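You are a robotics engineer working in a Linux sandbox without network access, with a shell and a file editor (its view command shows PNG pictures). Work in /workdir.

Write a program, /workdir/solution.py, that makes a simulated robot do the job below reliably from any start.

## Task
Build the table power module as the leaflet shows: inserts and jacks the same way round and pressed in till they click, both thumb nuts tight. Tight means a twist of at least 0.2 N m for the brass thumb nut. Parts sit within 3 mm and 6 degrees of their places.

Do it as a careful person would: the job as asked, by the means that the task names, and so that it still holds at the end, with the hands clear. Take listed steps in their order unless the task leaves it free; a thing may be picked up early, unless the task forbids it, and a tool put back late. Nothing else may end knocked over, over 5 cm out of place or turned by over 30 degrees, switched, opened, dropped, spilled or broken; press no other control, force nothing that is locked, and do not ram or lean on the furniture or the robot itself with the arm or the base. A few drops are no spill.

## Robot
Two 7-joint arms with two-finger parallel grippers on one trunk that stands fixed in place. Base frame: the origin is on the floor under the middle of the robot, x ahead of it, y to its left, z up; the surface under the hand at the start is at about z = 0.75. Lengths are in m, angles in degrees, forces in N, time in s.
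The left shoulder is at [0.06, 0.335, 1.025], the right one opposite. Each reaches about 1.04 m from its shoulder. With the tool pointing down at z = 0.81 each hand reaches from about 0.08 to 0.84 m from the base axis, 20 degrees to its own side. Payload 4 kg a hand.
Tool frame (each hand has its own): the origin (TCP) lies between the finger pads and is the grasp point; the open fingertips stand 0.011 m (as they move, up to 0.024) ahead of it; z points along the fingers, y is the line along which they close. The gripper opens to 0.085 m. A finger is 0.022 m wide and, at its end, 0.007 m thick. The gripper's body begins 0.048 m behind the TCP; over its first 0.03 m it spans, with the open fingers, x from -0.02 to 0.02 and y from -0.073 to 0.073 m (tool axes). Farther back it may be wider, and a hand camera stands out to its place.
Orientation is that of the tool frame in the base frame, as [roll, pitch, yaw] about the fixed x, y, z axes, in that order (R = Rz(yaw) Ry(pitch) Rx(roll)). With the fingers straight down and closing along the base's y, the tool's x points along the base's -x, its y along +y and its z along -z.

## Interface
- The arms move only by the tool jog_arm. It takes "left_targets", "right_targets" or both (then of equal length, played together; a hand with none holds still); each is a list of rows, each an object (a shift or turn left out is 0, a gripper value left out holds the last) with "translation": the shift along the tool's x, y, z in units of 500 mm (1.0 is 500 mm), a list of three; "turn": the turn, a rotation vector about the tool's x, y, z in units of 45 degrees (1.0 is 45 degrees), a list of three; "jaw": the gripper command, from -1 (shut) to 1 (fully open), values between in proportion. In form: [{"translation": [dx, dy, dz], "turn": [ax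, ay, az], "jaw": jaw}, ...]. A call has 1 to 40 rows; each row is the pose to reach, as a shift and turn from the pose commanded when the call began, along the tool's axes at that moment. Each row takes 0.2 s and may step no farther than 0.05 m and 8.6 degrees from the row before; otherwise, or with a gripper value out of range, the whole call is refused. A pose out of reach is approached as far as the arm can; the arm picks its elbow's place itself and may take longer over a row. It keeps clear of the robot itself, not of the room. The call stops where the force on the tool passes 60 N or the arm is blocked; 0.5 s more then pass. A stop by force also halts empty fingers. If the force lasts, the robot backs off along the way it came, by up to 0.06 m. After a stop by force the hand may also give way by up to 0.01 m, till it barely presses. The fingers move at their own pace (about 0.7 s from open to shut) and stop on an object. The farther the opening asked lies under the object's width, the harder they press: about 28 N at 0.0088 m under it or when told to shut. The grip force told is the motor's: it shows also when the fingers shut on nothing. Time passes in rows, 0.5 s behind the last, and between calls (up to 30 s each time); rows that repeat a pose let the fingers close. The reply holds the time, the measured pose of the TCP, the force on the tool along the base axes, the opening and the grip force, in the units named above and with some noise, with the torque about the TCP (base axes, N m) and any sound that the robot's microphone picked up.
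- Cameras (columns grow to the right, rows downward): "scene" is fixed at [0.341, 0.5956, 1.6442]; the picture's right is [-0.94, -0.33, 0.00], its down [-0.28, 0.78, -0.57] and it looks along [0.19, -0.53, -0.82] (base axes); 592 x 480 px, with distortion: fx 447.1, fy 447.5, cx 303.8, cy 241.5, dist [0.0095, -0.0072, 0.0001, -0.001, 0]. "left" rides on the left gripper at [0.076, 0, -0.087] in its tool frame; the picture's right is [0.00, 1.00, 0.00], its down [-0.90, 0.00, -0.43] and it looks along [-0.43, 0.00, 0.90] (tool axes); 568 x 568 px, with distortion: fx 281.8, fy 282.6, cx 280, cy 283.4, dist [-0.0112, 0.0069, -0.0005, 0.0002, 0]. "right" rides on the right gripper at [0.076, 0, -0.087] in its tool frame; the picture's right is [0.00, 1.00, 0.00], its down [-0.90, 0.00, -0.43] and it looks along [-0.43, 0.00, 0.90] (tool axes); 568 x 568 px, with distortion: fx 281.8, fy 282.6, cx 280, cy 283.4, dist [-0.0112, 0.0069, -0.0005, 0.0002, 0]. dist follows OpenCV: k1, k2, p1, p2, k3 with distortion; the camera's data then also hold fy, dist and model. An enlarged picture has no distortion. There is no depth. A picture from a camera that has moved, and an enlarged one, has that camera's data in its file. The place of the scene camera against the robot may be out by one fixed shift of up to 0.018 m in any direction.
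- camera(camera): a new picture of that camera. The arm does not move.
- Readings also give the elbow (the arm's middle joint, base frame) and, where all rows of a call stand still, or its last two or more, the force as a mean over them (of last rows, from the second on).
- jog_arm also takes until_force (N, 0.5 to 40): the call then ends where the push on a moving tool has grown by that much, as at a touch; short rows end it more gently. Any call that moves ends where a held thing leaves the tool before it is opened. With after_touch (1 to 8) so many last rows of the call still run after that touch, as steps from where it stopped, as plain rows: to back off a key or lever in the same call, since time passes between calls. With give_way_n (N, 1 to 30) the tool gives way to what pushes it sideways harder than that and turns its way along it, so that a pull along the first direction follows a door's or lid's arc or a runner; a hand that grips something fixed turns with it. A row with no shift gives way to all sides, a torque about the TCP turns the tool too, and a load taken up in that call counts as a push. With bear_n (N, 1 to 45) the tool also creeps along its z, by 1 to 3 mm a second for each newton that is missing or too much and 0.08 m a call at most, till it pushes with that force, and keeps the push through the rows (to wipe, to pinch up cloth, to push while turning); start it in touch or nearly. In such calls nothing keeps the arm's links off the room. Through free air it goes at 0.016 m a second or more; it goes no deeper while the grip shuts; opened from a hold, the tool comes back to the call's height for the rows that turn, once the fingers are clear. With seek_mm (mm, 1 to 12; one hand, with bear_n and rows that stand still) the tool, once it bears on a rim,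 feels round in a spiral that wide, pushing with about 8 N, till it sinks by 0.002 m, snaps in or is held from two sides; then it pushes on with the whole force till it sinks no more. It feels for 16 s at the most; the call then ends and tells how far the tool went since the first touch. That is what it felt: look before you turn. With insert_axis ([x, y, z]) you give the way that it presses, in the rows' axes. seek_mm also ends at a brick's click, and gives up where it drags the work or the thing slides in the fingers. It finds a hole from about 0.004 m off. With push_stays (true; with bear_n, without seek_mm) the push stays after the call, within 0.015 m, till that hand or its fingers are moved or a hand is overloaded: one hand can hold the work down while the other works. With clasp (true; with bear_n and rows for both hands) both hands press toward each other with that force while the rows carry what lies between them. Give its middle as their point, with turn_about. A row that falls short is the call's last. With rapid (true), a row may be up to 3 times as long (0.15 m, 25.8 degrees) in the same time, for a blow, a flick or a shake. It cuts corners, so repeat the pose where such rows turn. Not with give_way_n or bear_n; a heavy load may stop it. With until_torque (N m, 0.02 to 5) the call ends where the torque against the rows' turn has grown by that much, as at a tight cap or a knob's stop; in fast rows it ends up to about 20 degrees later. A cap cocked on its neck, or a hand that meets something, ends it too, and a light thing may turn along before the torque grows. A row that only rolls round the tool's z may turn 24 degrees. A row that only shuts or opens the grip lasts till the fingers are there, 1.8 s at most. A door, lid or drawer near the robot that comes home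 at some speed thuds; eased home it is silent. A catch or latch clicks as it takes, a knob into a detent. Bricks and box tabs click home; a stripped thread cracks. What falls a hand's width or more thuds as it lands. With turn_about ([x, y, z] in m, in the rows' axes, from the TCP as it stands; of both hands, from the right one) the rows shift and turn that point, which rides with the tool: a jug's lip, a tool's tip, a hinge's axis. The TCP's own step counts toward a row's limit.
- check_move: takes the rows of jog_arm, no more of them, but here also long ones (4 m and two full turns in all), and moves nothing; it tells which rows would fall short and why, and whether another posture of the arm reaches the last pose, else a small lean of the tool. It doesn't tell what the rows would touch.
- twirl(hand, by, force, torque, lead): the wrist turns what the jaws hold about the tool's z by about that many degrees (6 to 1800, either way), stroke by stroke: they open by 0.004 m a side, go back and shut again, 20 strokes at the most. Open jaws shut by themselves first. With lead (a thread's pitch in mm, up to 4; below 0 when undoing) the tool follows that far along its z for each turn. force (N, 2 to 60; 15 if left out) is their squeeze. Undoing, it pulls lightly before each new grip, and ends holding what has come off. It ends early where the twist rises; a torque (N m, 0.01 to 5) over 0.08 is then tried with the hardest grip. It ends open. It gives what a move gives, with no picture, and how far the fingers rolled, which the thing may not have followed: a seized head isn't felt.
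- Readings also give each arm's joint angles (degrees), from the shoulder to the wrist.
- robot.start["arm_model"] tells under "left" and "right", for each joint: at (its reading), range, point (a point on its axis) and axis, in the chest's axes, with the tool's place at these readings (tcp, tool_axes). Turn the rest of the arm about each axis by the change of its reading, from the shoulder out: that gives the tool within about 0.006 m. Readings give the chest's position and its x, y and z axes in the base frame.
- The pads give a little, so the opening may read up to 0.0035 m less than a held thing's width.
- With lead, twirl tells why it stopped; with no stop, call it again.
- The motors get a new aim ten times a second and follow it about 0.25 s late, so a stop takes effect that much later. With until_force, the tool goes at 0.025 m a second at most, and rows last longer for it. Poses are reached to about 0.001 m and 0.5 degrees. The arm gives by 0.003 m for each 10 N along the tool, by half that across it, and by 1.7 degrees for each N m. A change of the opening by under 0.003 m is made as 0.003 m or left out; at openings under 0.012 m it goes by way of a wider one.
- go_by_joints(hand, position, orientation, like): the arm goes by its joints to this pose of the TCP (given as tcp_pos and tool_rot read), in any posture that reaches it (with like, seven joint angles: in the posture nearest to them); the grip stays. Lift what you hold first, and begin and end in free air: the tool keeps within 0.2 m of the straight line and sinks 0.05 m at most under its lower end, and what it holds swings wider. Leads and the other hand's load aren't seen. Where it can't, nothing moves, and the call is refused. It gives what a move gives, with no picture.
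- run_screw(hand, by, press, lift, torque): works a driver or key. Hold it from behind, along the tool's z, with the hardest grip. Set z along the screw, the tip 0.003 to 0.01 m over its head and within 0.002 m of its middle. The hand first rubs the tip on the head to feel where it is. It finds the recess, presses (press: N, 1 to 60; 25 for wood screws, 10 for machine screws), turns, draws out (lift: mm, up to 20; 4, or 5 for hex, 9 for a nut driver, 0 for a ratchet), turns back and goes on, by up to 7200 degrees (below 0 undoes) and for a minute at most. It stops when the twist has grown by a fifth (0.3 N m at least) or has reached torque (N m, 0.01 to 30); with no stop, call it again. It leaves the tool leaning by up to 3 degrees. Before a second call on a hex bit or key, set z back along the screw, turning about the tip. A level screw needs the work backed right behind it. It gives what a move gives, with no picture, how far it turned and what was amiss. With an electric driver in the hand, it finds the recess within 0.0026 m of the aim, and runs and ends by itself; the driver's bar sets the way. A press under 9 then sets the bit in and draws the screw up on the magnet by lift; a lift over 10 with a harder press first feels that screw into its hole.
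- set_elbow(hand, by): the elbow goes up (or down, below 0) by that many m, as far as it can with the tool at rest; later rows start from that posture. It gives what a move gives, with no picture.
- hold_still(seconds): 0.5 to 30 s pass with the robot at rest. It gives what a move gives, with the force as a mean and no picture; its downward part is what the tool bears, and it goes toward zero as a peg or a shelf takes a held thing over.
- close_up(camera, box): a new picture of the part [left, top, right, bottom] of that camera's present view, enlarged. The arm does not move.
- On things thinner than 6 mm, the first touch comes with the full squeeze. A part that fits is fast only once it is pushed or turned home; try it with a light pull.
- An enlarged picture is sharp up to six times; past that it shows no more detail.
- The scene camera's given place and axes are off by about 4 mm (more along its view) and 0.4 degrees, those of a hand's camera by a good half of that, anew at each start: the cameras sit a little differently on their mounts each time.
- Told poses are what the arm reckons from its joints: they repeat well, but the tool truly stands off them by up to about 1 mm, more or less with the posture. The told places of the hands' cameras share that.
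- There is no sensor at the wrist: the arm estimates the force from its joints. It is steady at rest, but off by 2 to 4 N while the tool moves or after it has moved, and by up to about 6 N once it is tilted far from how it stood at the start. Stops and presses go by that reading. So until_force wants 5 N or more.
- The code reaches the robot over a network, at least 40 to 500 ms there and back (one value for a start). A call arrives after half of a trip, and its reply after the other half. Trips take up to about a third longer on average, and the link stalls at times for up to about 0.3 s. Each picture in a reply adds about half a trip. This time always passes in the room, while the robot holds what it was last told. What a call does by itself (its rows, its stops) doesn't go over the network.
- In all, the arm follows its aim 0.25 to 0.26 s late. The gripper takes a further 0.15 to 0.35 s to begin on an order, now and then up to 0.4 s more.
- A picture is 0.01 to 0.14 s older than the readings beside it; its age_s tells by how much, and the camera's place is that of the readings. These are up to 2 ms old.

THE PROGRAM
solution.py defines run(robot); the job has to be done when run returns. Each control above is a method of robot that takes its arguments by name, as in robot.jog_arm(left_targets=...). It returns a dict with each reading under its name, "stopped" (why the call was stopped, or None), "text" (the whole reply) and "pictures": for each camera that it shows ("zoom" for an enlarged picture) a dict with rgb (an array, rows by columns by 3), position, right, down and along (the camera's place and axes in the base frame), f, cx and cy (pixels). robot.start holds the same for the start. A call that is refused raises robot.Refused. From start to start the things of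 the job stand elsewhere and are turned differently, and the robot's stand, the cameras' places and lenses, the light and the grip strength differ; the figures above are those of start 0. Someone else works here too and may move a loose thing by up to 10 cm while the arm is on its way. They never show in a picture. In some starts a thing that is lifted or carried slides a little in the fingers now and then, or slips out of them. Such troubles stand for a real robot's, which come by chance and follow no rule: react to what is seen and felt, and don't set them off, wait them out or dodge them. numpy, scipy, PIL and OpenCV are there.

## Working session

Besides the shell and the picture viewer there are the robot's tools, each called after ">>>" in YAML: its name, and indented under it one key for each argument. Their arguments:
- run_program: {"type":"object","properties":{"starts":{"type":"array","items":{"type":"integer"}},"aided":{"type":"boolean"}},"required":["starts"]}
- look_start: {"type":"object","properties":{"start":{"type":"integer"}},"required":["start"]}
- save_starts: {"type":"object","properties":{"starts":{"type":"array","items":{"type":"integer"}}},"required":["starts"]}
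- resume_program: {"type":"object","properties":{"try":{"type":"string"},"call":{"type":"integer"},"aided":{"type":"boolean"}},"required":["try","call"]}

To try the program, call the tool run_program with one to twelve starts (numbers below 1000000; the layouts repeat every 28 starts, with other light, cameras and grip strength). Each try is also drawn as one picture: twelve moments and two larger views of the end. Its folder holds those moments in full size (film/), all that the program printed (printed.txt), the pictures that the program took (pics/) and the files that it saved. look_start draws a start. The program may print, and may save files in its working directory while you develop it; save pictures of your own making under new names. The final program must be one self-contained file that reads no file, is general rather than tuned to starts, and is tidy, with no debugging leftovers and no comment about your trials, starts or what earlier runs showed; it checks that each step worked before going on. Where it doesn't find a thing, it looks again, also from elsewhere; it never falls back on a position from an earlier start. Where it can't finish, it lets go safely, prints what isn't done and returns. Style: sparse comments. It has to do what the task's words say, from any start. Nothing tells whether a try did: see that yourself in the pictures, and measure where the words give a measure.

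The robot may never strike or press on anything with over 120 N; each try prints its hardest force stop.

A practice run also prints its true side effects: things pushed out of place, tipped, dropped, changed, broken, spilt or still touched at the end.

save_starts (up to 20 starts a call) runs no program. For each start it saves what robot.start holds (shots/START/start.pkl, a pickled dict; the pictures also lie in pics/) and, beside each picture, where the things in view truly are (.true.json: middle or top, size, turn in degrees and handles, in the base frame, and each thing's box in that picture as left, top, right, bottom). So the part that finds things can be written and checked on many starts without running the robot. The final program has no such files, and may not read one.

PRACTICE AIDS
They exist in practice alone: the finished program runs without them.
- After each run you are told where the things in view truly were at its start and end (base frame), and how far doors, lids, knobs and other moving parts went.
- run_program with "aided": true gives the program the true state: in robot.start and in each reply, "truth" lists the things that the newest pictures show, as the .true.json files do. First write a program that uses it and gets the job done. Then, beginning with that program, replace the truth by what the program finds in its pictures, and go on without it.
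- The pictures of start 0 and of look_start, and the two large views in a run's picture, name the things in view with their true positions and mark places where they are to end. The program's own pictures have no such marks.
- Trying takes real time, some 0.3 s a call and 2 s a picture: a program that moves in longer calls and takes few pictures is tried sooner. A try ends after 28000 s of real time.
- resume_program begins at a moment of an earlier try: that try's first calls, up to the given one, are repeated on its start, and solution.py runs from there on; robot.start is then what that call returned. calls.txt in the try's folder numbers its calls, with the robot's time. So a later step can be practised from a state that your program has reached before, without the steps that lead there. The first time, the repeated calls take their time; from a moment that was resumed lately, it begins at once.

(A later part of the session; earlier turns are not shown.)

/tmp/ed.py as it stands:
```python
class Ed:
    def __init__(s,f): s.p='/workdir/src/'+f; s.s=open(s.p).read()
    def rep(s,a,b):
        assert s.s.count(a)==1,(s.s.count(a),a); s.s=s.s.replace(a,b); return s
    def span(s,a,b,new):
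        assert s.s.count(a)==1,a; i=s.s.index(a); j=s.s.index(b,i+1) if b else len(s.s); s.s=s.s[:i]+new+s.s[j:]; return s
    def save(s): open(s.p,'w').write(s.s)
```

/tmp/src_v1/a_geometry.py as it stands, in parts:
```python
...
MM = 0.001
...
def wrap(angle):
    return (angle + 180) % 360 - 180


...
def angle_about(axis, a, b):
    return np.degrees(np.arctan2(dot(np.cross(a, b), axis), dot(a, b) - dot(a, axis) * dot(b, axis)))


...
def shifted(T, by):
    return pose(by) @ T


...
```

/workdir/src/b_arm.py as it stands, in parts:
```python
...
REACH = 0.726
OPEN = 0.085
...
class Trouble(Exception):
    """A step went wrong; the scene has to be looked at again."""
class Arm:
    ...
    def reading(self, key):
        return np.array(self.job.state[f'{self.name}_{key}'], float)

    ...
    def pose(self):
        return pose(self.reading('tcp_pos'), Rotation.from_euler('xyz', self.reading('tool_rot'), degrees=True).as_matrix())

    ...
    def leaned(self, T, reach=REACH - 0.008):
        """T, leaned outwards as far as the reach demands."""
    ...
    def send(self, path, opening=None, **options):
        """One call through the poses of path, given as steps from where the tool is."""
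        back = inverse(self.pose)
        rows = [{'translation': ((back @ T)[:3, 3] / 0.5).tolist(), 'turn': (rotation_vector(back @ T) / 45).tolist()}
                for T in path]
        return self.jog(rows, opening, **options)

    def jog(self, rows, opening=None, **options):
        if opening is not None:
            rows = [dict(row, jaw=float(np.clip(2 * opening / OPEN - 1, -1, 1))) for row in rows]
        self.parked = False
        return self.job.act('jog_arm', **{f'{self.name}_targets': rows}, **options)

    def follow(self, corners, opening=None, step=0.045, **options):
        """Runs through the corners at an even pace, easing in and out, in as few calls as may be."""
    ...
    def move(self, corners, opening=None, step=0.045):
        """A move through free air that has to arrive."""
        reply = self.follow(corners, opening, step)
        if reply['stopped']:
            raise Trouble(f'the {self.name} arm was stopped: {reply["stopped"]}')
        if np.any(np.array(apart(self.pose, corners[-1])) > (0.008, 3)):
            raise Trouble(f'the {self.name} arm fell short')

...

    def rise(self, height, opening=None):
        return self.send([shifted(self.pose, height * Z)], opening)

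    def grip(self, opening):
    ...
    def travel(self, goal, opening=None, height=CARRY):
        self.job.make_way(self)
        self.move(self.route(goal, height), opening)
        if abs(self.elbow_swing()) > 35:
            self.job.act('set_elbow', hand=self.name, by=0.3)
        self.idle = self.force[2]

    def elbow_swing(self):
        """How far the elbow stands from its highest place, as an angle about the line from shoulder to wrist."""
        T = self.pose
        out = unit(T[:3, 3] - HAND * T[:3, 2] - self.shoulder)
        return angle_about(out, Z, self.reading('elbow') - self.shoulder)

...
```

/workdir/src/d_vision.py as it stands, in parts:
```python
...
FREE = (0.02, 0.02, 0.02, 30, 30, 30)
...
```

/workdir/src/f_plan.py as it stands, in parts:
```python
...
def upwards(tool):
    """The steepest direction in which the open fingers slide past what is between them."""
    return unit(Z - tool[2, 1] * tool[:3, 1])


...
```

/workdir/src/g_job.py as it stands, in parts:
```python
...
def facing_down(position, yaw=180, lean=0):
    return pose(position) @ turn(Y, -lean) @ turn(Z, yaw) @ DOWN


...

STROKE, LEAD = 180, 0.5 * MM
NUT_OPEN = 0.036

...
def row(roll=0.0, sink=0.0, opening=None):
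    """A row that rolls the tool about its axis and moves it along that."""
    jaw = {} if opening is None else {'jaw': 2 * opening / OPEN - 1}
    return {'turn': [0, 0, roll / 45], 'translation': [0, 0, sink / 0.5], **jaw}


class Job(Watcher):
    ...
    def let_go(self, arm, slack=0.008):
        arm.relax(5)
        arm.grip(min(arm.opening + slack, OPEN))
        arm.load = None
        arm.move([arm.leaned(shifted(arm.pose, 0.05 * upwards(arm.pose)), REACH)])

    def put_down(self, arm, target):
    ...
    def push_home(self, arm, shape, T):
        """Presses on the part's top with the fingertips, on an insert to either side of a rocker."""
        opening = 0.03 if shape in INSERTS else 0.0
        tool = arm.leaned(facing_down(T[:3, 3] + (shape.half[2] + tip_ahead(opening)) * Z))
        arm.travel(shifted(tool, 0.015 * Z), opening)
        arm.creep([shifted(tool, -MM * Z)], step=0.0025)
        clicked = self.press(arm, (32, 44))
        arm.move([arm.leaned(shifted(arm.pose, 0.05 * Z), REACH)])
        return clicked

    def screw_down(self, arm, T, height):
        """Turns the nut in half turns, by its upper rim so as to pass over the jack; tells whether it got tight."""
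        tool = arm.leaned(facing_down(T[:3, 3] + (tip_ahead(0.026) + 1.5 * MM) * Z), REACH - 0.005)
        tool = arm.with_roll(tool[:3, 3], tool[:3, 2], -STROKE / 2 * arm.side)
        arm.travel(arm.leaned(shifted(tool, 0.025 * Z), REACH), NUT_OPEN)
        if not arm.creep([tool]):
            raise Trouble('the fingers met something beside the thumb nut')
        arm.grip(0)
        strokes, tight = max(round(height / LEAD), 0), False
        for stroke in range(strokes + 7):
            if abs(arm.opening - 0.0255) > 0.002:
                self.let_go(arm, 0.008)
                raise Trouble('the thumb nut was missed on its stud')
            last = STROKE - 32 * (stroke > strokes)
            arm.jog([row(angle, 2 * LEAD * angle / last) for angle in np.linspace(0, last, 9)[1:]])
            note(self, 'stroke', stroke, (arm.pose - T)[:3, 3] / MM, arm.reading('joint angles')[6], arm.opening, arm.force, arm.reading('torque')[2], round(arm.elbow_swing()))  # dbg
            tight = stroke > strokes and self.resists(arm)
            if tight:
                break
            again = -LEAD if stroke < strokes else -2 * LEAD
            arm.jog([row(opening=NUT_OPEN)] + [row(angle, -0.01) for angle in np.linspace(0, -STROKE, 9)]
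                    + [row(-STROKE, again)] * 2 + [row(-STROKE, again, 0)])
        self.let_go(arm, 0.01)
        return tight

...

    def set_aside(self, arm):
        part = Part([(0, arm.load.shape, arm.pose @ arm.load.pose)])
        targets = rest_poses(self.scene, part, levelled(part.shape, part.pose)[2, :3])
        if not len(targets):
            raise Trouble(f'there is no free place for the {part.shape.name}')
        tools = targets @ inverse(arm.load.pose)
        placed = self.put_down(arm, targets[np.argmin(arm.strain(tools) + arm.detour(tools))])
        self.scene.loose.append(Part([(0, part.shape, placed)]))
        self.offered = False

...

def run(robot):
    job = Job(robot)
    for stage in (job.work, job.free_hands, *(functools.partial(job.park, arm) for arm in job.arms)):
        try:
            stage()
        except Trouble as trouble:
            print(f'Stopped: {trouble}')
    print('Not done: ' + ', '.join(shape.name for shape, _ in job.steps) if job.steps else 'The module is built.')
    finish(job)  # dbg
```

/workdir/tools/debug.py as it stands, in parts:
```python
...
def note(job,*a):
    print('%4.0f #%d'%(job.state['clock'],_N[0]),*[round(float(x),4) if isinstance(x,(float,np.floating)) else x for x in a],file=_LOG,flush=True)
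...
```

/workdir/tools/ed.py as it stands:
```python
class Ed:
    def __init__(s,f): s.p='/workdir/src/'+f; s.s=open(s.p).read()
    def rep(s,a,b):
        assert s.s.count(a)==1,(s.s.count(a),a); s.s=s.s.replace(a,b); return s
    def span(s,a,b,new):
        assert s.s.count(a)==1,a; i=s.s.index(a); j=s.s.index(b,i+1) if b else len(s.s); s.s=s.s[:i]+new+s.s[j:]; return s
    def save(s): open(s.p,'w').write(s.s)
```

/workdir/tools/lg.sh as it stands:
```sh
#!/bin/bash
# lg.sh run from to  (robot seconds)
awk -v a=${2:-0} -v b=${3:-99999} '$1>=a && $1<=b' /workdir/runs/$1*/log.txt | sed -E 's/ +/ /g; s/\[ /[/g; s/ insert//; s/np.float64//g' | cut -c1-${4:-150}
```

```bash
cd /workdir && cat > /tmp/e.py <<'E'
exec(open('/workdir/tools/ed.py').read())
Ed('b_arm.py').rep('''    def rise(self, height, opening=None):
        return self.send([shifted(self.pose, height * Z)], opening)
''','''    def rise(self, height):
        self.send([shifted(self.pose, height * Z)])

    def lift_off(self):
        """Rises from the work; the move is cut short once where the fingers lose touch with it."""
        goal = self.leaned(shifted(self.pose, 0.05 * upwards(self.pose)), REACH)
        if self.follow([goal])['stopped']:
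            self.move([goal])
''').save()
Ed('g_job.py').rep('''        arm.load = None
        arm.move([arm.leaned(shifted(arm.pose, 0.05 * upwards(arm.pose)), REACH)])
''','''        arm.load = None
        arm.lift_off()
''').rep('''        arm.move([arm.leaned(shifted(arm.pose, 0.05 * Z), REACH)])
        return clicked
''','''        arm.lift_off()
        return clicked
''').span('''        strokes, tight = max(round(height / LEAD), 0), False''','''    def set_aside''','''        strokes, resisted = max(round(height / LEAD), 0), 0
        for stroke in range(strokes + 8):
            if abs(arm.opening - 0.0255) > 0.002:
                self.let_go(arm, 0.008)
                raise Trouble('the thumb nut was missed on its stud')
            if stroke < strokes:
                arm.jog([row(angle, 2 * LEAD * angle / STROKE) for angle in np.linspace(0, STROKE, 9)[1:]])
            else:
                resisted = resisted + 1 if self.resists(arm) else 0
            note(self, 'stroke', stroke, resisted, (arm.pose - T)[:3, 3] / MM, arm.reading('joint angles')[6], arm.opening, arm.force, arm.reading('torque')[2], round(arm.elbow_swing()))  # dbg
            if resisted == 2:
                break
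            again = -LEAD * (stroke < strokes)
            arm.jog([row(opening=NUT_OPEN)] + [row(angle, -0.01) for angle in np.linspace(0, -STROKE, 9)]
                    + [row(-STROKE, again)] * 2 + [row(-STROKE, again, 0)])
        self.let_go(arm, 0.01)
        return resisted == 2

    def resists(self, arm):
        """A slow stroke; tells whether the twist rose to that of a tight nut, over which the fingers then slip."""
        start = arm.pose
        stopped = arm.jog([row(angle) for angle in np.linspace(0, STROKE, 41)[1:]], until_torque=TIGHT)['stopped']
        if stopped:
            rest = STROKE / 2 + wrap(STROKE / 2 - angle_about(start[:3, 2], start[:3, 0], arm.pose[:3, 0]))
            arm.jog([row(angle) for angle in np.linspace(0, rest, min(int(abs(rest) / 4.5) + 2, 41))[1:]])
        return bool(stopped) and 'torque' in stopped

''').rep('''STROKE, LEAD = 180, 0.5 * MM
''','''STROKE, LEAD, TIGHT = 180, 0.5 * MM, 0.27
''').rep('''

def run(robot):
    job = Job(robot)
    for stage in (job.work, job.free_hands, *(functools.partial(job.park, arm) for arm in job.arms)):
''','''
    def withdraw(self):
        arm = self.arms[1]
        arm.travel(arm.leaned(facing_down((0.56, 0.03, 1.12), lean=9)), OPEN)


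def run(robot):
    job = Job(robot)
    for stage in (job.work, job.free_hands, job.withdraw):
''').save()
E
python3 /tmp/e.py && tools/build.sh dev; grep -n "rise(" src/*.py; cat src/a_geometry.py | sed -n 1,80p
```

```text
1831 solution.py
src/b_arm.py:147:    def rise(self, height):
src/g_job.py:423:        arm.rise(0.005)
src/g_job.py:426:        arm.rise(-0.005)
"""Builds the table power module: six inserts, two data jacks, the face frame and two thumb nuts.

Poses are 4 x 4 matrices in the base frame; lengths are in m and angles in degrees.
"""
import collections
import copy
import functools
import itertools

import cv2
import numpy as np
from scipy import fft
from scipy.spatial.transform import Rotation

MM = 0.001
X, Y, Z = np.eye(3)
TABLE = 0.750
BOARD_TOP = TABLE + 8 * MM


# ---------------------------------------------------------------- geometry

def unit(v):
    return v / np.maximum(np.linalg.norm(v, axis=-1, keepdims=True), 1e-12)


def dot(a, b):
    return np.sum(a * b, axis=-1)


def wrap(angle):
    return (angle + 180) % 360 - 180


def between(a, b):
    return np.degrees(np.arccos(np.clip(dot(unit(a), unit(b)), -1, 1)))


def angle_about(axis, a, b):
    return np.degrees(np.arctan2(dot(np.cross(a, b), axis), dot(a, b) - dot(a, axis) * dot(b, axis)))


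def pose(position=(0, 0, 0), axes=np.eye(3)):
    T = np.eye(4)
    T[:3, :3], T[:3, 3] = axes, position
    return T


def turn(axis, angle):
    return pose(axes=Rotation.from_rotvec(np.asarray(axis) * angle, degrees=True).as_matrix())


def swing(a, b):
    """The shortest turn that takes direction a to direction b."""
    return turn(unit(np.cross(a, b)), between(a, b))


def shifted(T, by):
    return pose(by) @ T


def turned(T, by, about=None):
    about = T[:3, 3] if about is None else about
    return pose(about) @ by @ pose(-about) @ T


def inverse(T):
    return np.linalg.inv(T)


def apply(T, points):
    return points @ np.swapaxes(T[..., :3, :3], -1, -2) + (T[..., None, :3, 3] if T.ndim > 2 else T[:3, 3])


def rotation_vector(T):
    return Rotation.from_matrix(T[:3, :3]).as_rotvec(degrees=True)


def apart(A, B):
    """Distance and angle between two poses."""
```

>>> run_program:
  starts: [250,251,252,253,254,255,256,257]

```text
start 250: the program ran to its end; ended at 1192 s after 477 calls; force stops 0; side effects: none; picture: runs/024_start250/film.png
truly, at the start (base frame, m): face frame middle [0.592, -0.05, 0.764], turned -90.0 degrees; switch insert middle [0.658, -0.427, 0.777], turned -113.0 degrees; socket insert middle [0.785, 0.276, 0.777], turned -113.0 degrees; socket insert middle [0.797, 0.057, 0.777], turned -114.0 degrees; socket insert middle [0.578, 0.194, 0.777], turned -34.0 degrees; charger insert middle [0.627, 0.344, 0.777], turned 19.0 degrees; data insert middle [0.701, -0.347, 0.777], turned -118.0 degrees; yellow data jack middle [0.56, -0.369, 0.765], turned -157.0 degrees; green data jack middle [0.621, -0.346, 0.765], turned 112.0 degrees; brass thumb nut middle [0.704, 0.26, 0.765], turned -166.0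 degrees; brass thumb nut middle [0.528, -0.27, 0.763], turned 91.0 degrees; power module channel middle [0.707, -0.041, 0.791], turned -90.0 degrees; green work board middle [0.697, -0.05, 0.754], turned -90.0 degrees
truly, at the end (base frame, m): face frame middle [0.707, -0.05, 0.802], turned -90.0 degrees; switch insert middle [0.707, 0.07, 0.789], turned -90.0 degrees; socket insert middle [0.708, -0.026, 0.789], turned -90.0 degrees; socket insert middle [0.708, -0.074, 0.789], turned -90.0 degrees; socket insert middle [0.708, 0.022, 0.789], turned -90.0 degrees; charger insert middle [0.707, -0.122, 0.789], turned -90.0 degrees; data insert middle [0.708, -0.17, 0.789], turned -90.0 degrees; yellow data jack middle [0.708, -0.159, 0.806], turned -90.0 degrees; green data jack middle [0.708, -0.18, 0.806], turned -90.0 degrees; brass thumb nut middle [0.707, 0.114, 0.815], turned 170.0 degrees; brass thumb nut middle [0.708, -0.214, 0.815], turned 104.0 degrees; power module channel middle [0.708, -0.041, 0.791], turned -90.0 degrees; green work board middle [0.698, -0.05, 0.754], turned -90.0 degrees
Trying again: the right arm was stopped: stopped in row 4 (right hand): the held thing left the tool; the commanded pose is now the measured one
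While freeing the right hand: the socket insert slipped out
Trying again: the socket insert was missed
Trying again: the left arm was stopped: stopped in row 10 (left hand): the held thing left the tool; the commanded pose is now the measured one
While freeing the left hand: the charger insert slipped out
The module is built.

start 251: the program ran to its end; ended at 870 s after 383 calls; force stops 0; side effects: none; picture: runs/024_start251/film.png
truly, at the start (base frame, m): face frame middle [0.492, 0.0, 0.764], turned -90.0 degrees; switch insert middle [0.764, -0.287, 0.774], turned 81.0 degrees; socket insert middle [0.569, 0.257, 0.777], turned 89.0 degrees; socket insert middle [0.702, 0.369, 0.777], turned -149.0 degrees; socket insert middle [0.715, 0.143, 0.777], turned -105.0 degrees; charger insert middle [0.503, 0.341, 0.777], turned -36.0 degrees; data insert middle [0.575, -0.227, 0.777], turned 161.0 degrees; yellow data jack middle [0.483, -0.207, 0.765], turned -102.0 degrees; green data jack middle [0.736, -0.046, 0.765], turned 137.0 degrees; brass thumb nut middle [0.751, 0.266, 0.765], turned -176.0 degrees; brass thumb nut middle [0.67, -0.305, 0.765], turned 149.0 degrees; power module channel middle [0.607, 0.009, 0.791], turned -90.0 degrees; green work board middle [0.597, 0.0, 0.754], turned -90.0 degrees; wireless charging pad middle [0.61, -0.625, 0.755], turned -90.0 degrees
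truly, at the end (base frame, m): face frame middle [0.606, 0.0, 0.802], turned -90.0 degrees; switch insert middle [0.607, 0.12, 0.789], turned -90.0 degrees; socket insert middle [0.607, -0.024, 0.789], turned -90.0 degrees; socket insert middle [0.607, 0.072, 0.789], turned -90.0 degrees; socket insert middle [0.607, 0.024, 0.789], turned -90.0 degrees; charger insert middle [0.606, -0.072, 0.789], turned -90.0 degrees; data insert middle [0.606, -0.12, 0.789], turned -90.0 degrees; yellow data jack middle [0.606, -0.109, 0.806], turned -90.0 degrees; green data jack middle [0.606, -0.13, 0.806], turned -90.0 degrees; brass thumb nut middle [0.607, 0.164, 0.815], turned 159.0 degrees; brass thumb nut middle [0.606, -0.164, 0.815], turned 149.0 degrees; power module channel middle [0.607, 0.009, 0.791], turned -90.0 degrees; green work board middle [0.597, 0.0, 0.754], turned -90.0 degrees; power module leaflet middle [0.857, 0.0, 0.883], turned -90.0 degrees; tea towel middle [0.696, 0.715, 0.753], its own corners [[0.569, 0.815, 0.751], [0.569, 0.809, 0.753], [0.577, 0.81, 0.754], [0.58, 0.813, 0.757]], 26% lying open
The module is built.

start 252: the program ran to its end; ended at 800 s after 366 calls; force stops 0; side effects: none; picture: runs/024_start252/film.png
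truly, at the start (base frame, m): face frame middle [0.492, 0.05, 0.764], turned -90.0 degrees; switch insert middle [0.698, 0.12, 0.777], turned -63.0 degrees; socket insert middle [0.632, 0.375, 0.777], turned -59.0 degrees; socket insert middle [0.763, 0.309, 0.775], turned -55.0 degrees; socket insert middle [0.523, 0.315, 0.777], turned -121.0 degrees; charger insert middle [0.531, 0.446, 0.777], turned 119.0 degrees; data insert middle [0.674, -0.275, 0.777], turned 29.0 degrees; yellow data jack middle [0.631, -0.346, 0.765], turned -116.0 degrees; green data jack middle [0.497, -0.265, 0.765], turned -60.0 degrees; brass thumb nut middle [0.461, 0.384, 0.765], turned -110.0 degrees; brass thumb nut middle [0.607, -0.191, 0.765], turned -131.0 degrees; power module channel middle [0.607, 0.059, 0.791], turned -90.0 degrees; green work board middle [0.597, 0.05, 0.754], turned -90.0 degrees
truly, at the end (base frame, m): face frame middle [0.606, 0.051, 0.802], turned -90.0 degrees; switch insert middle [0.607, 0.17, 0.789], turned -90.0 degrees; socket insert middle [0.607, 0.122, 0.789], turned -91.0 degrees; socket insert middle [0.606, 0.026, 0.789], turned -90.0 degrees; socket insert middle [0.607, 0.074, 0.789], turned -90.0 degrees; charger insert middle [0.606, -0.022, 0.789], turned -90.0 degrees; data insert middle [0.606, -0.07, 0.789], turned -90.0 degrees; yellow data jack middle [0.606, -0.059, 0.806], turned -91.0 degrees; green data jack middle [0.606, -0.08, 0.806], turned -91.0 degrees; brass thumb nut middle [0.607, 0.214, 0.815], turned -166.0 degrees; brass thumb nut middle [0.605, -0.114, 0.815], turned -166.0 degrees; power module channel middle [0.606, 0.059, 0.791], turned -90.0 degrees; green work board middle [0.597, 0.05, 0.754],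 turned -90.0 degrees; power module leaflet middle [0.857, 0.05, 0.883], turned -90.0 degrees
The module is built.

start 253: the program ran to its end; ended at 908 s after 421 calls; force stops 0; side effects: none; picture: runs/024_start253/film.png
truly, at the start (base frame, m): face frame middle [0.555, -0.088, 0.764], turned -93.0 degrees; switch insert middle [0.768, -0.059, 0.777], turned 24.0 degrees; socket insert middle [0.482, 0.174, 0.775], turned 7.0 degrees; socket insert middle [0.734, 0.34, 0.777], turned -70.0 degrees; socket insert middle [0.621, 0.313, 0.777], turned -144.0 degrees; charger insert middle [0.526, 0.286, 0.777], turned 116.0 degrees; data insert middle [0.532, -0.369, 0.777], turned -155.0 degrees; yellow data jack middle [0.776, -0.167, 0.765], turned -48.0 degrees; green data jack middle [0.735, -0.181, 0.765], turned -96.0 degrees; brass thumb nut middle [0.759, 0.279, 0.765], turned 64.0 degrees; brass thumb nut middle [0.697, -0.458, 0.761], turned -69.0 degrees; power module channel middle [0.657, -0.041, 0.791], turned -90.0 degrees; green work board middle [0.647, -0.05, 0.754], turned -90.0 degrees; wireless charging pad middle [0.66, -0.675, 0.755], turned -90.0 degrees; power module leaflet middle [0.907, -0.05, 0.883], turned -90.0 degrees
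truly, at the end (base frame, m): face frame middle [0.656, -0.05, 0.802], turned -90.0 degrees; switch insert middle [0.657, 0.071, 0.789], turned -91.0 degrees; socket insert middle [0.656, -0.073, 0.789], turned -90.0 degrees; socket insert middle [0.657, 0.023, 0.789], turned -90.0 degrees; socket insert middle [0.656, -0.025, 0.789], turned -91.0 degrees; charger insert middle [0.656, -0.121, 0.789], turned -90.0 degrees; data insert middle [0.655, -0.169, 0.789], turned -90.0 degrees; yellow data jack middle [0.655, -0.159, 0.806], turned -90.0 degrees; green data jack middle [0.655, -0.18, 0.806], turned -90.0 degrees; brass thumb nut middle [0.657, 0.115, 0.815], turned 30.0 degrees; brass thumb nut middle [0.655, -0.213, 0.815], turned -72.0 degrees; power module channel middle [0.656, -0.04, 0.791], turned -90.0 degrees; green work board middle [0.647, -0.05, 0.754], turned -90.0 degrees
Trying again: the thumb nut was missed
The module is built.

start 254: the program ran to its end; ended at 962 s after 419 calls; force stops 0; side effects: none; picture: runs/024_start254/film.png
truly, at the start (base frame, m): face frame middle [0.458, 0.157, 0.764], turned -108.0 degrees; switch insert middle [0.641, -0.186, 0.777], turned 77.0 degrees; socket insert middle [0.695, 0.201, 0.777], turned 78.0 degrees; socket insert middle [0.537, 0.498, 0.777], turned -62.0 degrees; socket insert middle [0.456, 0.448, 0.777], turned 69.0 degrees; charger insert middle [0.711, 0.453, 0.777], turned -66.0 degrees; data insert middle [0.625, -0.268, 0.777], turned 39.0 degrees; yellow data jack middle [0.498, -0.068, 0.765], turned 57.0 degrees; green data jack middle [0.528, -0.151, 0.765], turned -127.0 degrees; brass thumb nut middle [0.596, 0.424, 0.765], turned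 -14.0 degrees; brass thumb nut middle [0.506, -0.297, 0.765], turned 54.0 degrees; power module channel middle [0.607, 0.109, 0.791], turned -90.0 degrees; green work board middle [0.597, 0.1, 0.754], turned -90.0 degrees; power module leaflet middle [0.857, 0.1, 0.883], turned -90.0 degrees
truly, at the end (base frame, m): face frame middle [0.603, 0.102, 0.802], turned -90.0 degrees; switch insert middle [0.604, 0.222, 0.789], turned -91.0 degrees; socket insert middle [0.604, 0.174, 0.789], turned -90.0 degrees; socket insert middle [0.603, 0.126, 0.789], turned -90.0 degrees; socket insert middle [0.603, 0.078, 0.789], turned -90.0 degrees; charger insert middle [0.603, 0.03, 0.789], turned -90.0 degrees; data insert middle [0.603, -0.018, 0.789], turned -90.0 degrees; yellow data jack middle [0.603, -0.007, 0.806], turned -90.0 degrees; green data jack middle [0.603, -0.028, 0.806], turned -90.0 degrees; brass thumb nut middle [0.604, 0.266, 0.815], turned -43.0 degrees; brass thumb nut middle [0.603, -0.062, 0.815], turned 57.0 degrees; power module channel middle [0.603, 0.111, 0.791], turned -90.0 degrees; green work board middle [0.596, 0.1, 0.754], turned -90.0 degrees; power module leaflet middle [0.857, 0.1, 0.883], turned -90.0 degrees
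Trying again: the left arm was stopped: stopped in row 5 (left hand): the held thing left the tool; the commanded pose is now the measured one
While freeing the left hand: the charger insert slipped out
Trying again: the right arm was stopped: stopped in row 5 (right hand): the held thing left the tool; the commanded pose is now the measured one
While freeing the right hand: the data insert slipped out
The module is built.

start 255: the program ran to its end; ended at 1065 s after 431 calls; force stops 0; side effects: none; picture: runs/024_start255/film.png
truly, at the start (base frame, m): face frame middle [0.459, 0.094, 0.764], turned 105.0 degrees; switch insert middle [0.704, -0.076, 0.777], turned 102.0 degrees; socket insert middle [0.717, 0.06, 0.777], turned 19.0 degrees; socket insert middle [0.594, 0.259, 0.777], turned 82.0 degrees; socket insert middle [0.729, 0.349, 0.777], turned -145.0 degrees; charger insert middle [0.637, 0.322, 0.777], turned -83.0 degrees; data insert middle [0.431, -0.341, 0.775], turned 100.0 degrees; yellow data jack middle [0.548, -0.208, 0.765], turned 148.0 degrees; green data jack middle [0.509, -0.369, 0.765], turned -174.0 degrees; brass thumb nut middle [0.432, 0.312, 0.761], turned 154.0 degrees; brass thumb nut middle [0.527, -0.137, 0.765], turned -17.0 degrees; power module channel middle [0.607, 0.009, 0.791], turned -90.0 degrees; green work board middle [0.597, 0.0, 0.754], turned -90.0 degrees
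truly, at the end (base frame, m): face frame middle [0.607, 0.0, 0.802], turned 90.0 degrees; switch insert middle [0.607, 0.12, 0.789], turned -90.0 degrees; socket insert middle [0.608, -0.024, 0.789], turned -90.0 degrees; socket insert middle [0.608, 0.024, 0.789], turned -89.0 degrees; socket insert middle [0.607, 0.072, 0.789], turned -90.0 degrees; charger insert middle [0.608, -0.072, 0.789], turned -90.0 degrees; data insert middle [0.609, -0.12, 0.789], turned -90.0 degrees; yellow data jack middle [0.609, -0.109, 0.806], turned -90.0 degrees; green data jack middle [0.609, -0.13, 0.806], turned -90.0 degrees; brass thumb nut middle [0.609, -0.164, 0.815], turned 39.0 degrees; brass thumb nut middle [0.607, 0.164, 0.815], turned -23.0 degrees; power module channel middle [0.608, 0.009, 0.791], turned -90.0 degrees; green work board middle [0.598, 0.0, 0.754], turned -90.0 degrees; power module leaflet middle [0.857, 0.0, 0.883], turned -90.0 degrees; tea towel middle [0.696, 0.715, 0.753], its own corners [[0.57, 0.815, 0.751], [0.569, 0.809, 0.753], [0.577, 0.81, 0.754], [0.58, 0.813, 0.757]], 26% lying open
The module is built.

start 256: the program ran to its end; ended at 903 s after 392 calls; force stops 0; side effects: none; picture: runs/024_start256/film.png
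truly, at the start (base frame, m): face frame middle [0.492, -0.05, 0.764], turned -90.0 degrees; switch insert middle [0.453, -0.309, 0.777], turned -101.0 degrees; socket insert middle [0.696, -0.052, 0.777], turned 10.0 degrees; socket insert middle [0.668, 0.338, 0.777], turned 6.0 degrees; socket insert middle [0.463, 0.264, 0.777], turned 140.0 degrees; charger insert middle [0.582, 0.295, 0.777], turned -170.0 degrees; data insert middle [0.552, -0.362, 0.777], turned -56.0 degrees; yellow data jack middle [0.692, -0.45, 0.765], turned -88.0 degrees; green data jack middle [0.431, -0.143, 0.762], turned -180.0 degrees; brass thumb nut middle [0.516, 0.17, 0.765], turned -124.0 degrees; brass thumb nut middle [0.692, -0.379, 0.765], turned 156.0 degrees; power module channel middle [0.607, -0.041, 0.791], turned -90.0 degrees; green work board middle [0.597, -0.05, 0.754], turned -90.0 degrees
truly, at the end (base frame, m): face frame middle [0.609, -0.05, 0.802], turned -90.0 degrees; switch insert middle [0.609, 0.07, 0.789], turned -90.0 degrees; socket insert middle [0.609, -0.074, 0.789], turned -90.0 degrees; socket insert middle [0.609, 0.022, 0.789], turned -90.0 degrees; socket insert middle [0.609, -0.026, 0.789], turned -90.0 degrees; charger insert middle [0.608, -0.122, 0.789], turned -90.0 degrees; data insert middle [0.608, -0.17, 0.789], turned -90.0 degrees; yellow data jack middle [0.608, -0.16, 0.806], turned -90.0 degrees; green data jack middle [0.608, -0.181, 0.806], turned -91.0 degrees; brass thumb nut middle [0.609, 0.114, 0.815], turned -157.0 degrees; brass thumb nut middle [0.608, -0.214, 0.815], turned 124.0 degrees; power module channel middle [0.609, -0.041, 0.791], turned -90.0 degrees; green work board middle [0.598, -0.05, 0.754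], turned -90.0 degrees; power module leaflet middle [0.857, -0.05, 0.883], turned -90.0 degrees
Trying again: the socket insert was missed
Trying again: the right arm was stopped: stopped in row 8 (right hand): the held thing left the tool; the commanded pose is now the measured one
While freeing the right hand: the thumb nut slipped out
The module is built.

start 257: the program ran to its end; ended at 847 s after 378 calls; force stops 0; side effects: none; picture: runs/024_start257/film.png
truly, at the start (base frame, m): face frame middle [0.491, 0.182, 0.764], turned -102.0 degrees; switch insert middle [0.81, -0.118, 0.776], turned 133.0 degrees; socket insert middle [0.765, 0.385, 0.777], turned 115.0 degrees; socket insert middle [0.761, 0.193, 0.777], turned 51.0 degrees; socket insert middle [0.578, 0.56, 0.775], turned -151.0 degrees; charger insert middle [0.496, 0.483, 0.777], turned -56.0 degrees; data insert middle [0.533, -0.063, 0.777], turned -18.0 degrees; yellow data jack middle [0.555, -0.247, 0.765], turned -81.0 degrees; green data jack middle [0.483, -0.097, 0.763], turned -180.0 degrees; brass thumb nut middle [0.789, 0.503, 0.765], turned 74.0 degrees; brass thumb nut middle [0.623, -0.24, 0.765], turned 151.0 degrees; power module channel middle [0.657, 0.159, 0.791], turned -90.0 degrees; green work board middle [0.647, 0.15, 0.754], turned -90.0 degrees
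truly, at the end (base frame, m): face frame middle [0.656, 0.15, 0.802], turned -90.0 degrees; switch insert middle [0.657, 0.27, 0.789], turned -90.0 degrees; socket insert middle [0.657, 0.174, 0.789], turned -90.0 degrees; socket insert middle [0.656, 0.126, 0.789], turned -90.0 degrees; socket insert middle [0.657, 0.222, 0.789], turned -91.0 degrees; charger insert middle [0.656, 0.078, 0.789], turned -90.0 degrees; data insert middle [0.656, 0.03, 0.789], turned -90.0 degrees; yellow data jack middle [0.656, 0.04, 0.806], turned -91.0 degrees; green data jack middle [0.656, 0.019, 0.806], turned -91.0 degrees; brass thumb nut middle [0.657, 0.314, 0.815], turned 48.0 degrees; brass thumb nut middle [0.655, -0.014, 0.815], turned 158.0 degrees; power module channel middle [0.656, 0.159, 0.791], turned -90.0 degrees; green work board middle [0.647, 0.15, 0.754], turned -90.0 degrees
The module is built.
```

```bash
cd /workdir; cat > tools/sum.sh <<'E'
#!/bin/bash
for r in /workdir/runs/$1*; do echo "== $(basename $r)"; 
grep -E "pop|crack|thud|TROUBLE|FREE|rejected|pull " $r/log.txt | grep -v "held thing left" | sed -E 's/ +/ /g' | cut -c1-90 | head -${2:-6}
awk '$3=="stroke"{if($4==0&&s){print s; s=""}; if($5>0||last>0&&$4>0)s=s" s"$4":"$5; last=$5} END{print s}' $r/log.txt | tr '\n' '|'; grep "inspect thumb" $r/log.txt | sed -E 's/.*\[ *[^ ]+ +[^ ]+ +([^ ]+) *\].*/\1/' | tr '\n' ' '; echo " noclick $(grep -c 'pressed.* 0$' $r/log.txt) sought $(grep -c sought $r/log.txt)"; done
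E
chmod +x tools/sum.sh; tools/sum.sh 024; grep -h "torque" runs/024_start251/log.txt | head -3 | cut -c1-200
```

```text
== 024_start250
 288 #134 FREE the socket insert slipped out
 315 #149 TROUBLE the socket insert was missed
 335 #160 rejected
 335 #161 rejected
 335 #162 rejected
 335 #163 rejected
 s12:1 s13:2| s12:1 s13:2|5.14 -0.83 5. -1.11  noclick 4 sought 0
== 024_start251
 272 #145 rejected
 s11:1 s12:2| s12:1 s13:0 s14:1 s15:2|5.4 -0.78 5.05 -0.94  noclick 0 sought 0
== 024_start252
 s12:1 s13:2| s12:1 s13:2|5.83 -0.33 5.22 -0.76  noclick 0 sought 0
== 024_start253
 520 #284 TROUBLE the thumb nut was missed
 s10:1 s11:0 s12:1 s13:2| s12:1 s13:2|5.17 -0.86 5.18 -0.81  noclick 0 sought 0
== 024_start254
 281 #139 rejected
 296 #144 FREE the charger insert slipped out
 356 #178 FREE the data insert slipped out
 s12:1 s13:2| s11:1 s12:2|4.98 -1.07 4.97 -1.02  noclick 2 sought 1
== 024_start255
 41 #22 rejected
 137 #63 rejected
 257 #118 > jog_arm ['heard: pop']
 818 #352 rejected
 s12:1 s13:2| s12:1 s13:2|4.82 -1.2 4.89 -1.29  noclick 2 sought 0
== 024_start256
 38 #17 rejected
 218 #105 TROUBLE the socket insert was missed
 709 #326 FREE the thumb nut slipped out
 s12:1 s13:2| s10:1 s11:0 s12:1 s13:2|5.75 -0.15 6.86 5.22 -0.98  noclick 0 sought 2
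== 024_start257
 s12:1 s13:2| s12:1 s13:2|4.72 -1.2 4.96 -1.2  noclick 2 sought 0
 611 #307    > jog_arm ['stopped in row 40 (left hand): the torque grew by the amount asked; the commanded pose is now the measured one']
 629 #310    > jog_arm ['stopped in row 5 (left hand): the torque grew by the amount asked; the commanded pose is now the measured one']
 797 #365    > jog_arm ['stopped in row 16 (right hand): the torque grew by the amount asked; the commanded pose is now the measured one']
```

```bash
cd /workdir && tools/lg.sh 024_start255 225 310 140; grep -E "^(11[2-9]|12[0-4]) " runs/024_start255/all.txt | sed -E 's/ +/ /g; s/T \[.*\]//' | cut -c1-130; tools/lg.sh 024_start250 286 350 140; grep -B3 -A1 "stroke 10 1" runs/024_start25[36]/log.txt | sed -E 's/ +/ /g' | cut -c25-170
```

```text
 227 #102 DONE socket
 232 #106 examine socket [716.83 60.62 777. ] tilt 0 body 0.91 mark 0.96 ev 183 0.9371
 232 #106 plan socket left final tilts 5 5 cost 2.5 0.013 [24. 66. 0. 38. 4. 72. -44.]
 242 #109 grip 0.0448 0.045 [-0.96 -1.37 3.04] 43.5
 247 #114 held [0.04 0.23 0.57] [-0. 0. 0.] body 0.84 mark 0.90 ev 132
 247 #114 held [-0.02 0.23 0.68] [-0. 0.06 0. ] body 0.84 mark 0.90 ev 132
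 247 #114 register [606.8 0.14 796.32] 0.0971 0.65 0.73
 255 #116 lowered [0.24 -0.02 1.33] [-0. -0.2 -0.18] [-1.7 -1.6 1. ]
 255 #117 > jog_arm ['heard: snap']
 257 #117 pressed [607.8 -20.2 818.7] [-8.8 4.7 28.3] 1
 257 #118 > jog_arm ['heard: pop']
 264 #120 DONE socket
 276 #125 > jog_arm ['heard: snap']
 278 #125 pressed [607.2 -22.9 831.6] [-9.3 -4.3 32.9] 1
 289 #131 examine charger [636.8 322.05 777. ] tilt 0 body 0.95 mark 0.99 ev 168 0.9085
 289 #131 plan charger left final tilts 0 0 cost 1.2 0.013 [1. 49. 0. 76. -0. 55. -98.]
 298 #134 grip 0.0448 0.045 [0.02 0.2 -0.17] 43.8
 302 #138 held [-0.58 -0.68 0.57] [0. -0. -0.] body 0.88 mark 0.98 ev 117
 302 #138 held [-0.7 -0.67 0.75] [-0. -0.19 -0. ] body 0.89 mark 0.98 ev 118
 302 #138 register [606.99 0.59 795.88] 0.1819 0.73 0.9
 305 #140 > jog_arm ["stopped in row 8 (left hand): the force on the tool changed by as much as was asked; the commanded pose now lies on th
 310 #141 lowered [-0.1 -0.17 1.75] [-0.3 -0.1 -0.18] [0.6 -4. 0. ]
 310 #142 > jog_arm ['heard: snap']
115 250.9 l 1 [607.7 -20.9 851.7] [-179.9 -5. -90.1] F [-0.5 -0.4 0.5]  0.0448
116 254.9 l 15 {'until_force': 8} [607.3 -20.2 819.6] [-179.8 -5. -90.1] F [-1.7 -1.6 1. ]  0.0448
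117 257.3 l 8 {'bear_n': 28} [607.8 -20.2 818.7] [-179.9 -5.1 -90. ] F [-8.8 4.7 28.3]  0.0448
118 259.5 l 7 [607.8 -20.4 819.3] [-180. -5.2 -90. ] F [-1.8 -0.1 4.7]  0.0448
119 262.3 l 1 [607.6 -20.5 818.3] [-179.9 -5.2 -90. ] F [-1.4 -1.4 1.4]  0.0516
120 263.5 l 2 [606.5 -19.7 865.2] [-180. -5.2 -90. ] F [-0.7 -0.1 -1.5]  0.0516
121 267.1 l 14 [412.2 433.3 977.9] [178.8 0.1 -1.3] F [-1.6 0.8 -1.5]  0.0516
122 268.9 l 5 [359.9 559.4 999.7] [180. -0.4 30.3] F [-1.2 -1.4 2. ]  0.0516
123 273.1 r 16 [610.3 -25.1 847.7] [-179.9 -0.1 -0.1] F [0.1 2. 0.3]  0.0296
124 275.5 r 8 {'until_force': 8} [607.5 -23.8 833.1] [-179.9 -0.1 -0.2] F [-0.5 0.3 3.8]  0.03
 287 #133 TROUBLE the right arm was stopped: stopped in row 4 (right hand): the held thing left the tool; the commanded pose is now the meas
 288 #134 FREE the socket slipped out
 293 #138 register [707.19 -48.26 796.06] 0.2511 0.76 0.65
 293 #138 inspect socket [0.01 0.04 -1.36] body 0.39 mark 0.02 ev -59 1.0
 298 #141 examine socket [489.19 -2.21 769. ] tilt 0 body 0.91 mark 0.89 ev 170 0.738
 303 #144 examine socket [489.26 -0.6 769. ] tilt 0 body 0.94 mark 0.84 ev 168 0.875
 303 #144 plan socket right final tilts 0 0 cost 1.7 0.013 [38. 47. 0. 84. 0. 49. -104.]
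 312 #147 grip 0.0 0.045 [0.25 0.17 -0.17] 25.2
 315 #149 TROUBLE the socket was missed
 335 #160 examine data [706.54 -75.73 778.65] tilt 116 body 0.81 mark 0.00 ev 33 0.9815
 335 #160 rejected
 335 #161 examine socket [713.67 -121.76 811.03] tilt 74 body 0.74 mark 0.00 ev 54 0.9305
 335 #161 rejected
 335 #162 examine socket [691.7 -152.79 792.56] tilt 123 body 0.53 mark 0.00 ev 22 0.9993
 335 #162 rejected
 335 #163 examine socket [732.82 -198.49 774.36] tilt 103 body 0.68 mark 0.00 ev 23 None
 335 #163 rejected
t- 621 #327 stroke 8 0 [-0.2 0.46 19.91] 61.8 0.0253 [ 0.5 -1.6 0.2] 0.07 -62
t- 629 #329 stroke 9 0 [-0.3 -0.14 19.21] 61.8 0.0253 [-3.4 -1.8 0.3] 0.0 -62
t- 634 #331 > jog_arm ['stopped in row 6 (left hand): the torque grew by the amount asked; the commanded pose is now the measured one']
t: 644 #332 stroke 10 1 [ 1.2 0.06 19.91] 101.9 0.0253 [ 0.2 -0.8 1.4] 0.1 18
t- 659 #334 stroke 11 0 [ 0.8 -0.34 20.11] 102.2 0.0253 [ 0.6 -1.2 0.3] 0.24 20

t- 818 #370 stroke 8 0 [-0.56 0.94 21.07] -49.2 0.0252 [-3.1 0.8 2.5] -0.06 -61
t- 826 #372 stroke 9 0 [-0.66 1.64 20.47] -49.1 0.0252 [-5.2 0.2 2.2] 0.02 -63
t- 831 #374 > jog_arm ['stopped in row 21 (right hand): the torque grew by the amount asked; the commanded pose is now the measured one']
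t: 843 #375 stroke 10 1 [-0.36 1.24 20.07] -95.3 0.0252 [-1.6 -0.3 3.3] 0.02 7
t- 857 #377 stroke 11 0 [-0.56 0.64 19.97] -113.7 0.0252 [-0.8 1.3 2.5] 0.23 32
```

```bash
cd /workdir && ls src tools && wc -l src/*.py && cat tools/build.sh
```

```text
src:
a_geometry.py
b_arm.py
c_shapes.py
d_vision.py
e_search.py
f_plan.py
g_job.py

tools:
build.sh
collect.py
data.py
debug.py
dev.py
ed.py
harness.sh
layouts.py
lg.sh
lib0.py
mont.py
plantest.py
rect.py
show.py
sum.sh
summ.py
tune.py
  151 src/a_geometry.py
  208 src/b_arm.py
  188 src/c_shapes.py
  214 src/d_vision.py
  197 src/e_search.py
  233 src/f_plan.py
  618 src/g_job.py
 1809 total
#!/bin/bash
# build.sh dev|final [extra file]
cd /workdir
if [ "$1" = final ]; then cat src/[a-z]_*.py | grep -v '# dbg$' > solution.py; else cat src/[a-z]_*.py tools/debug.py $2 > solution.py; fi
python3 -m py_compile solution.py && wc -l solution.py
```

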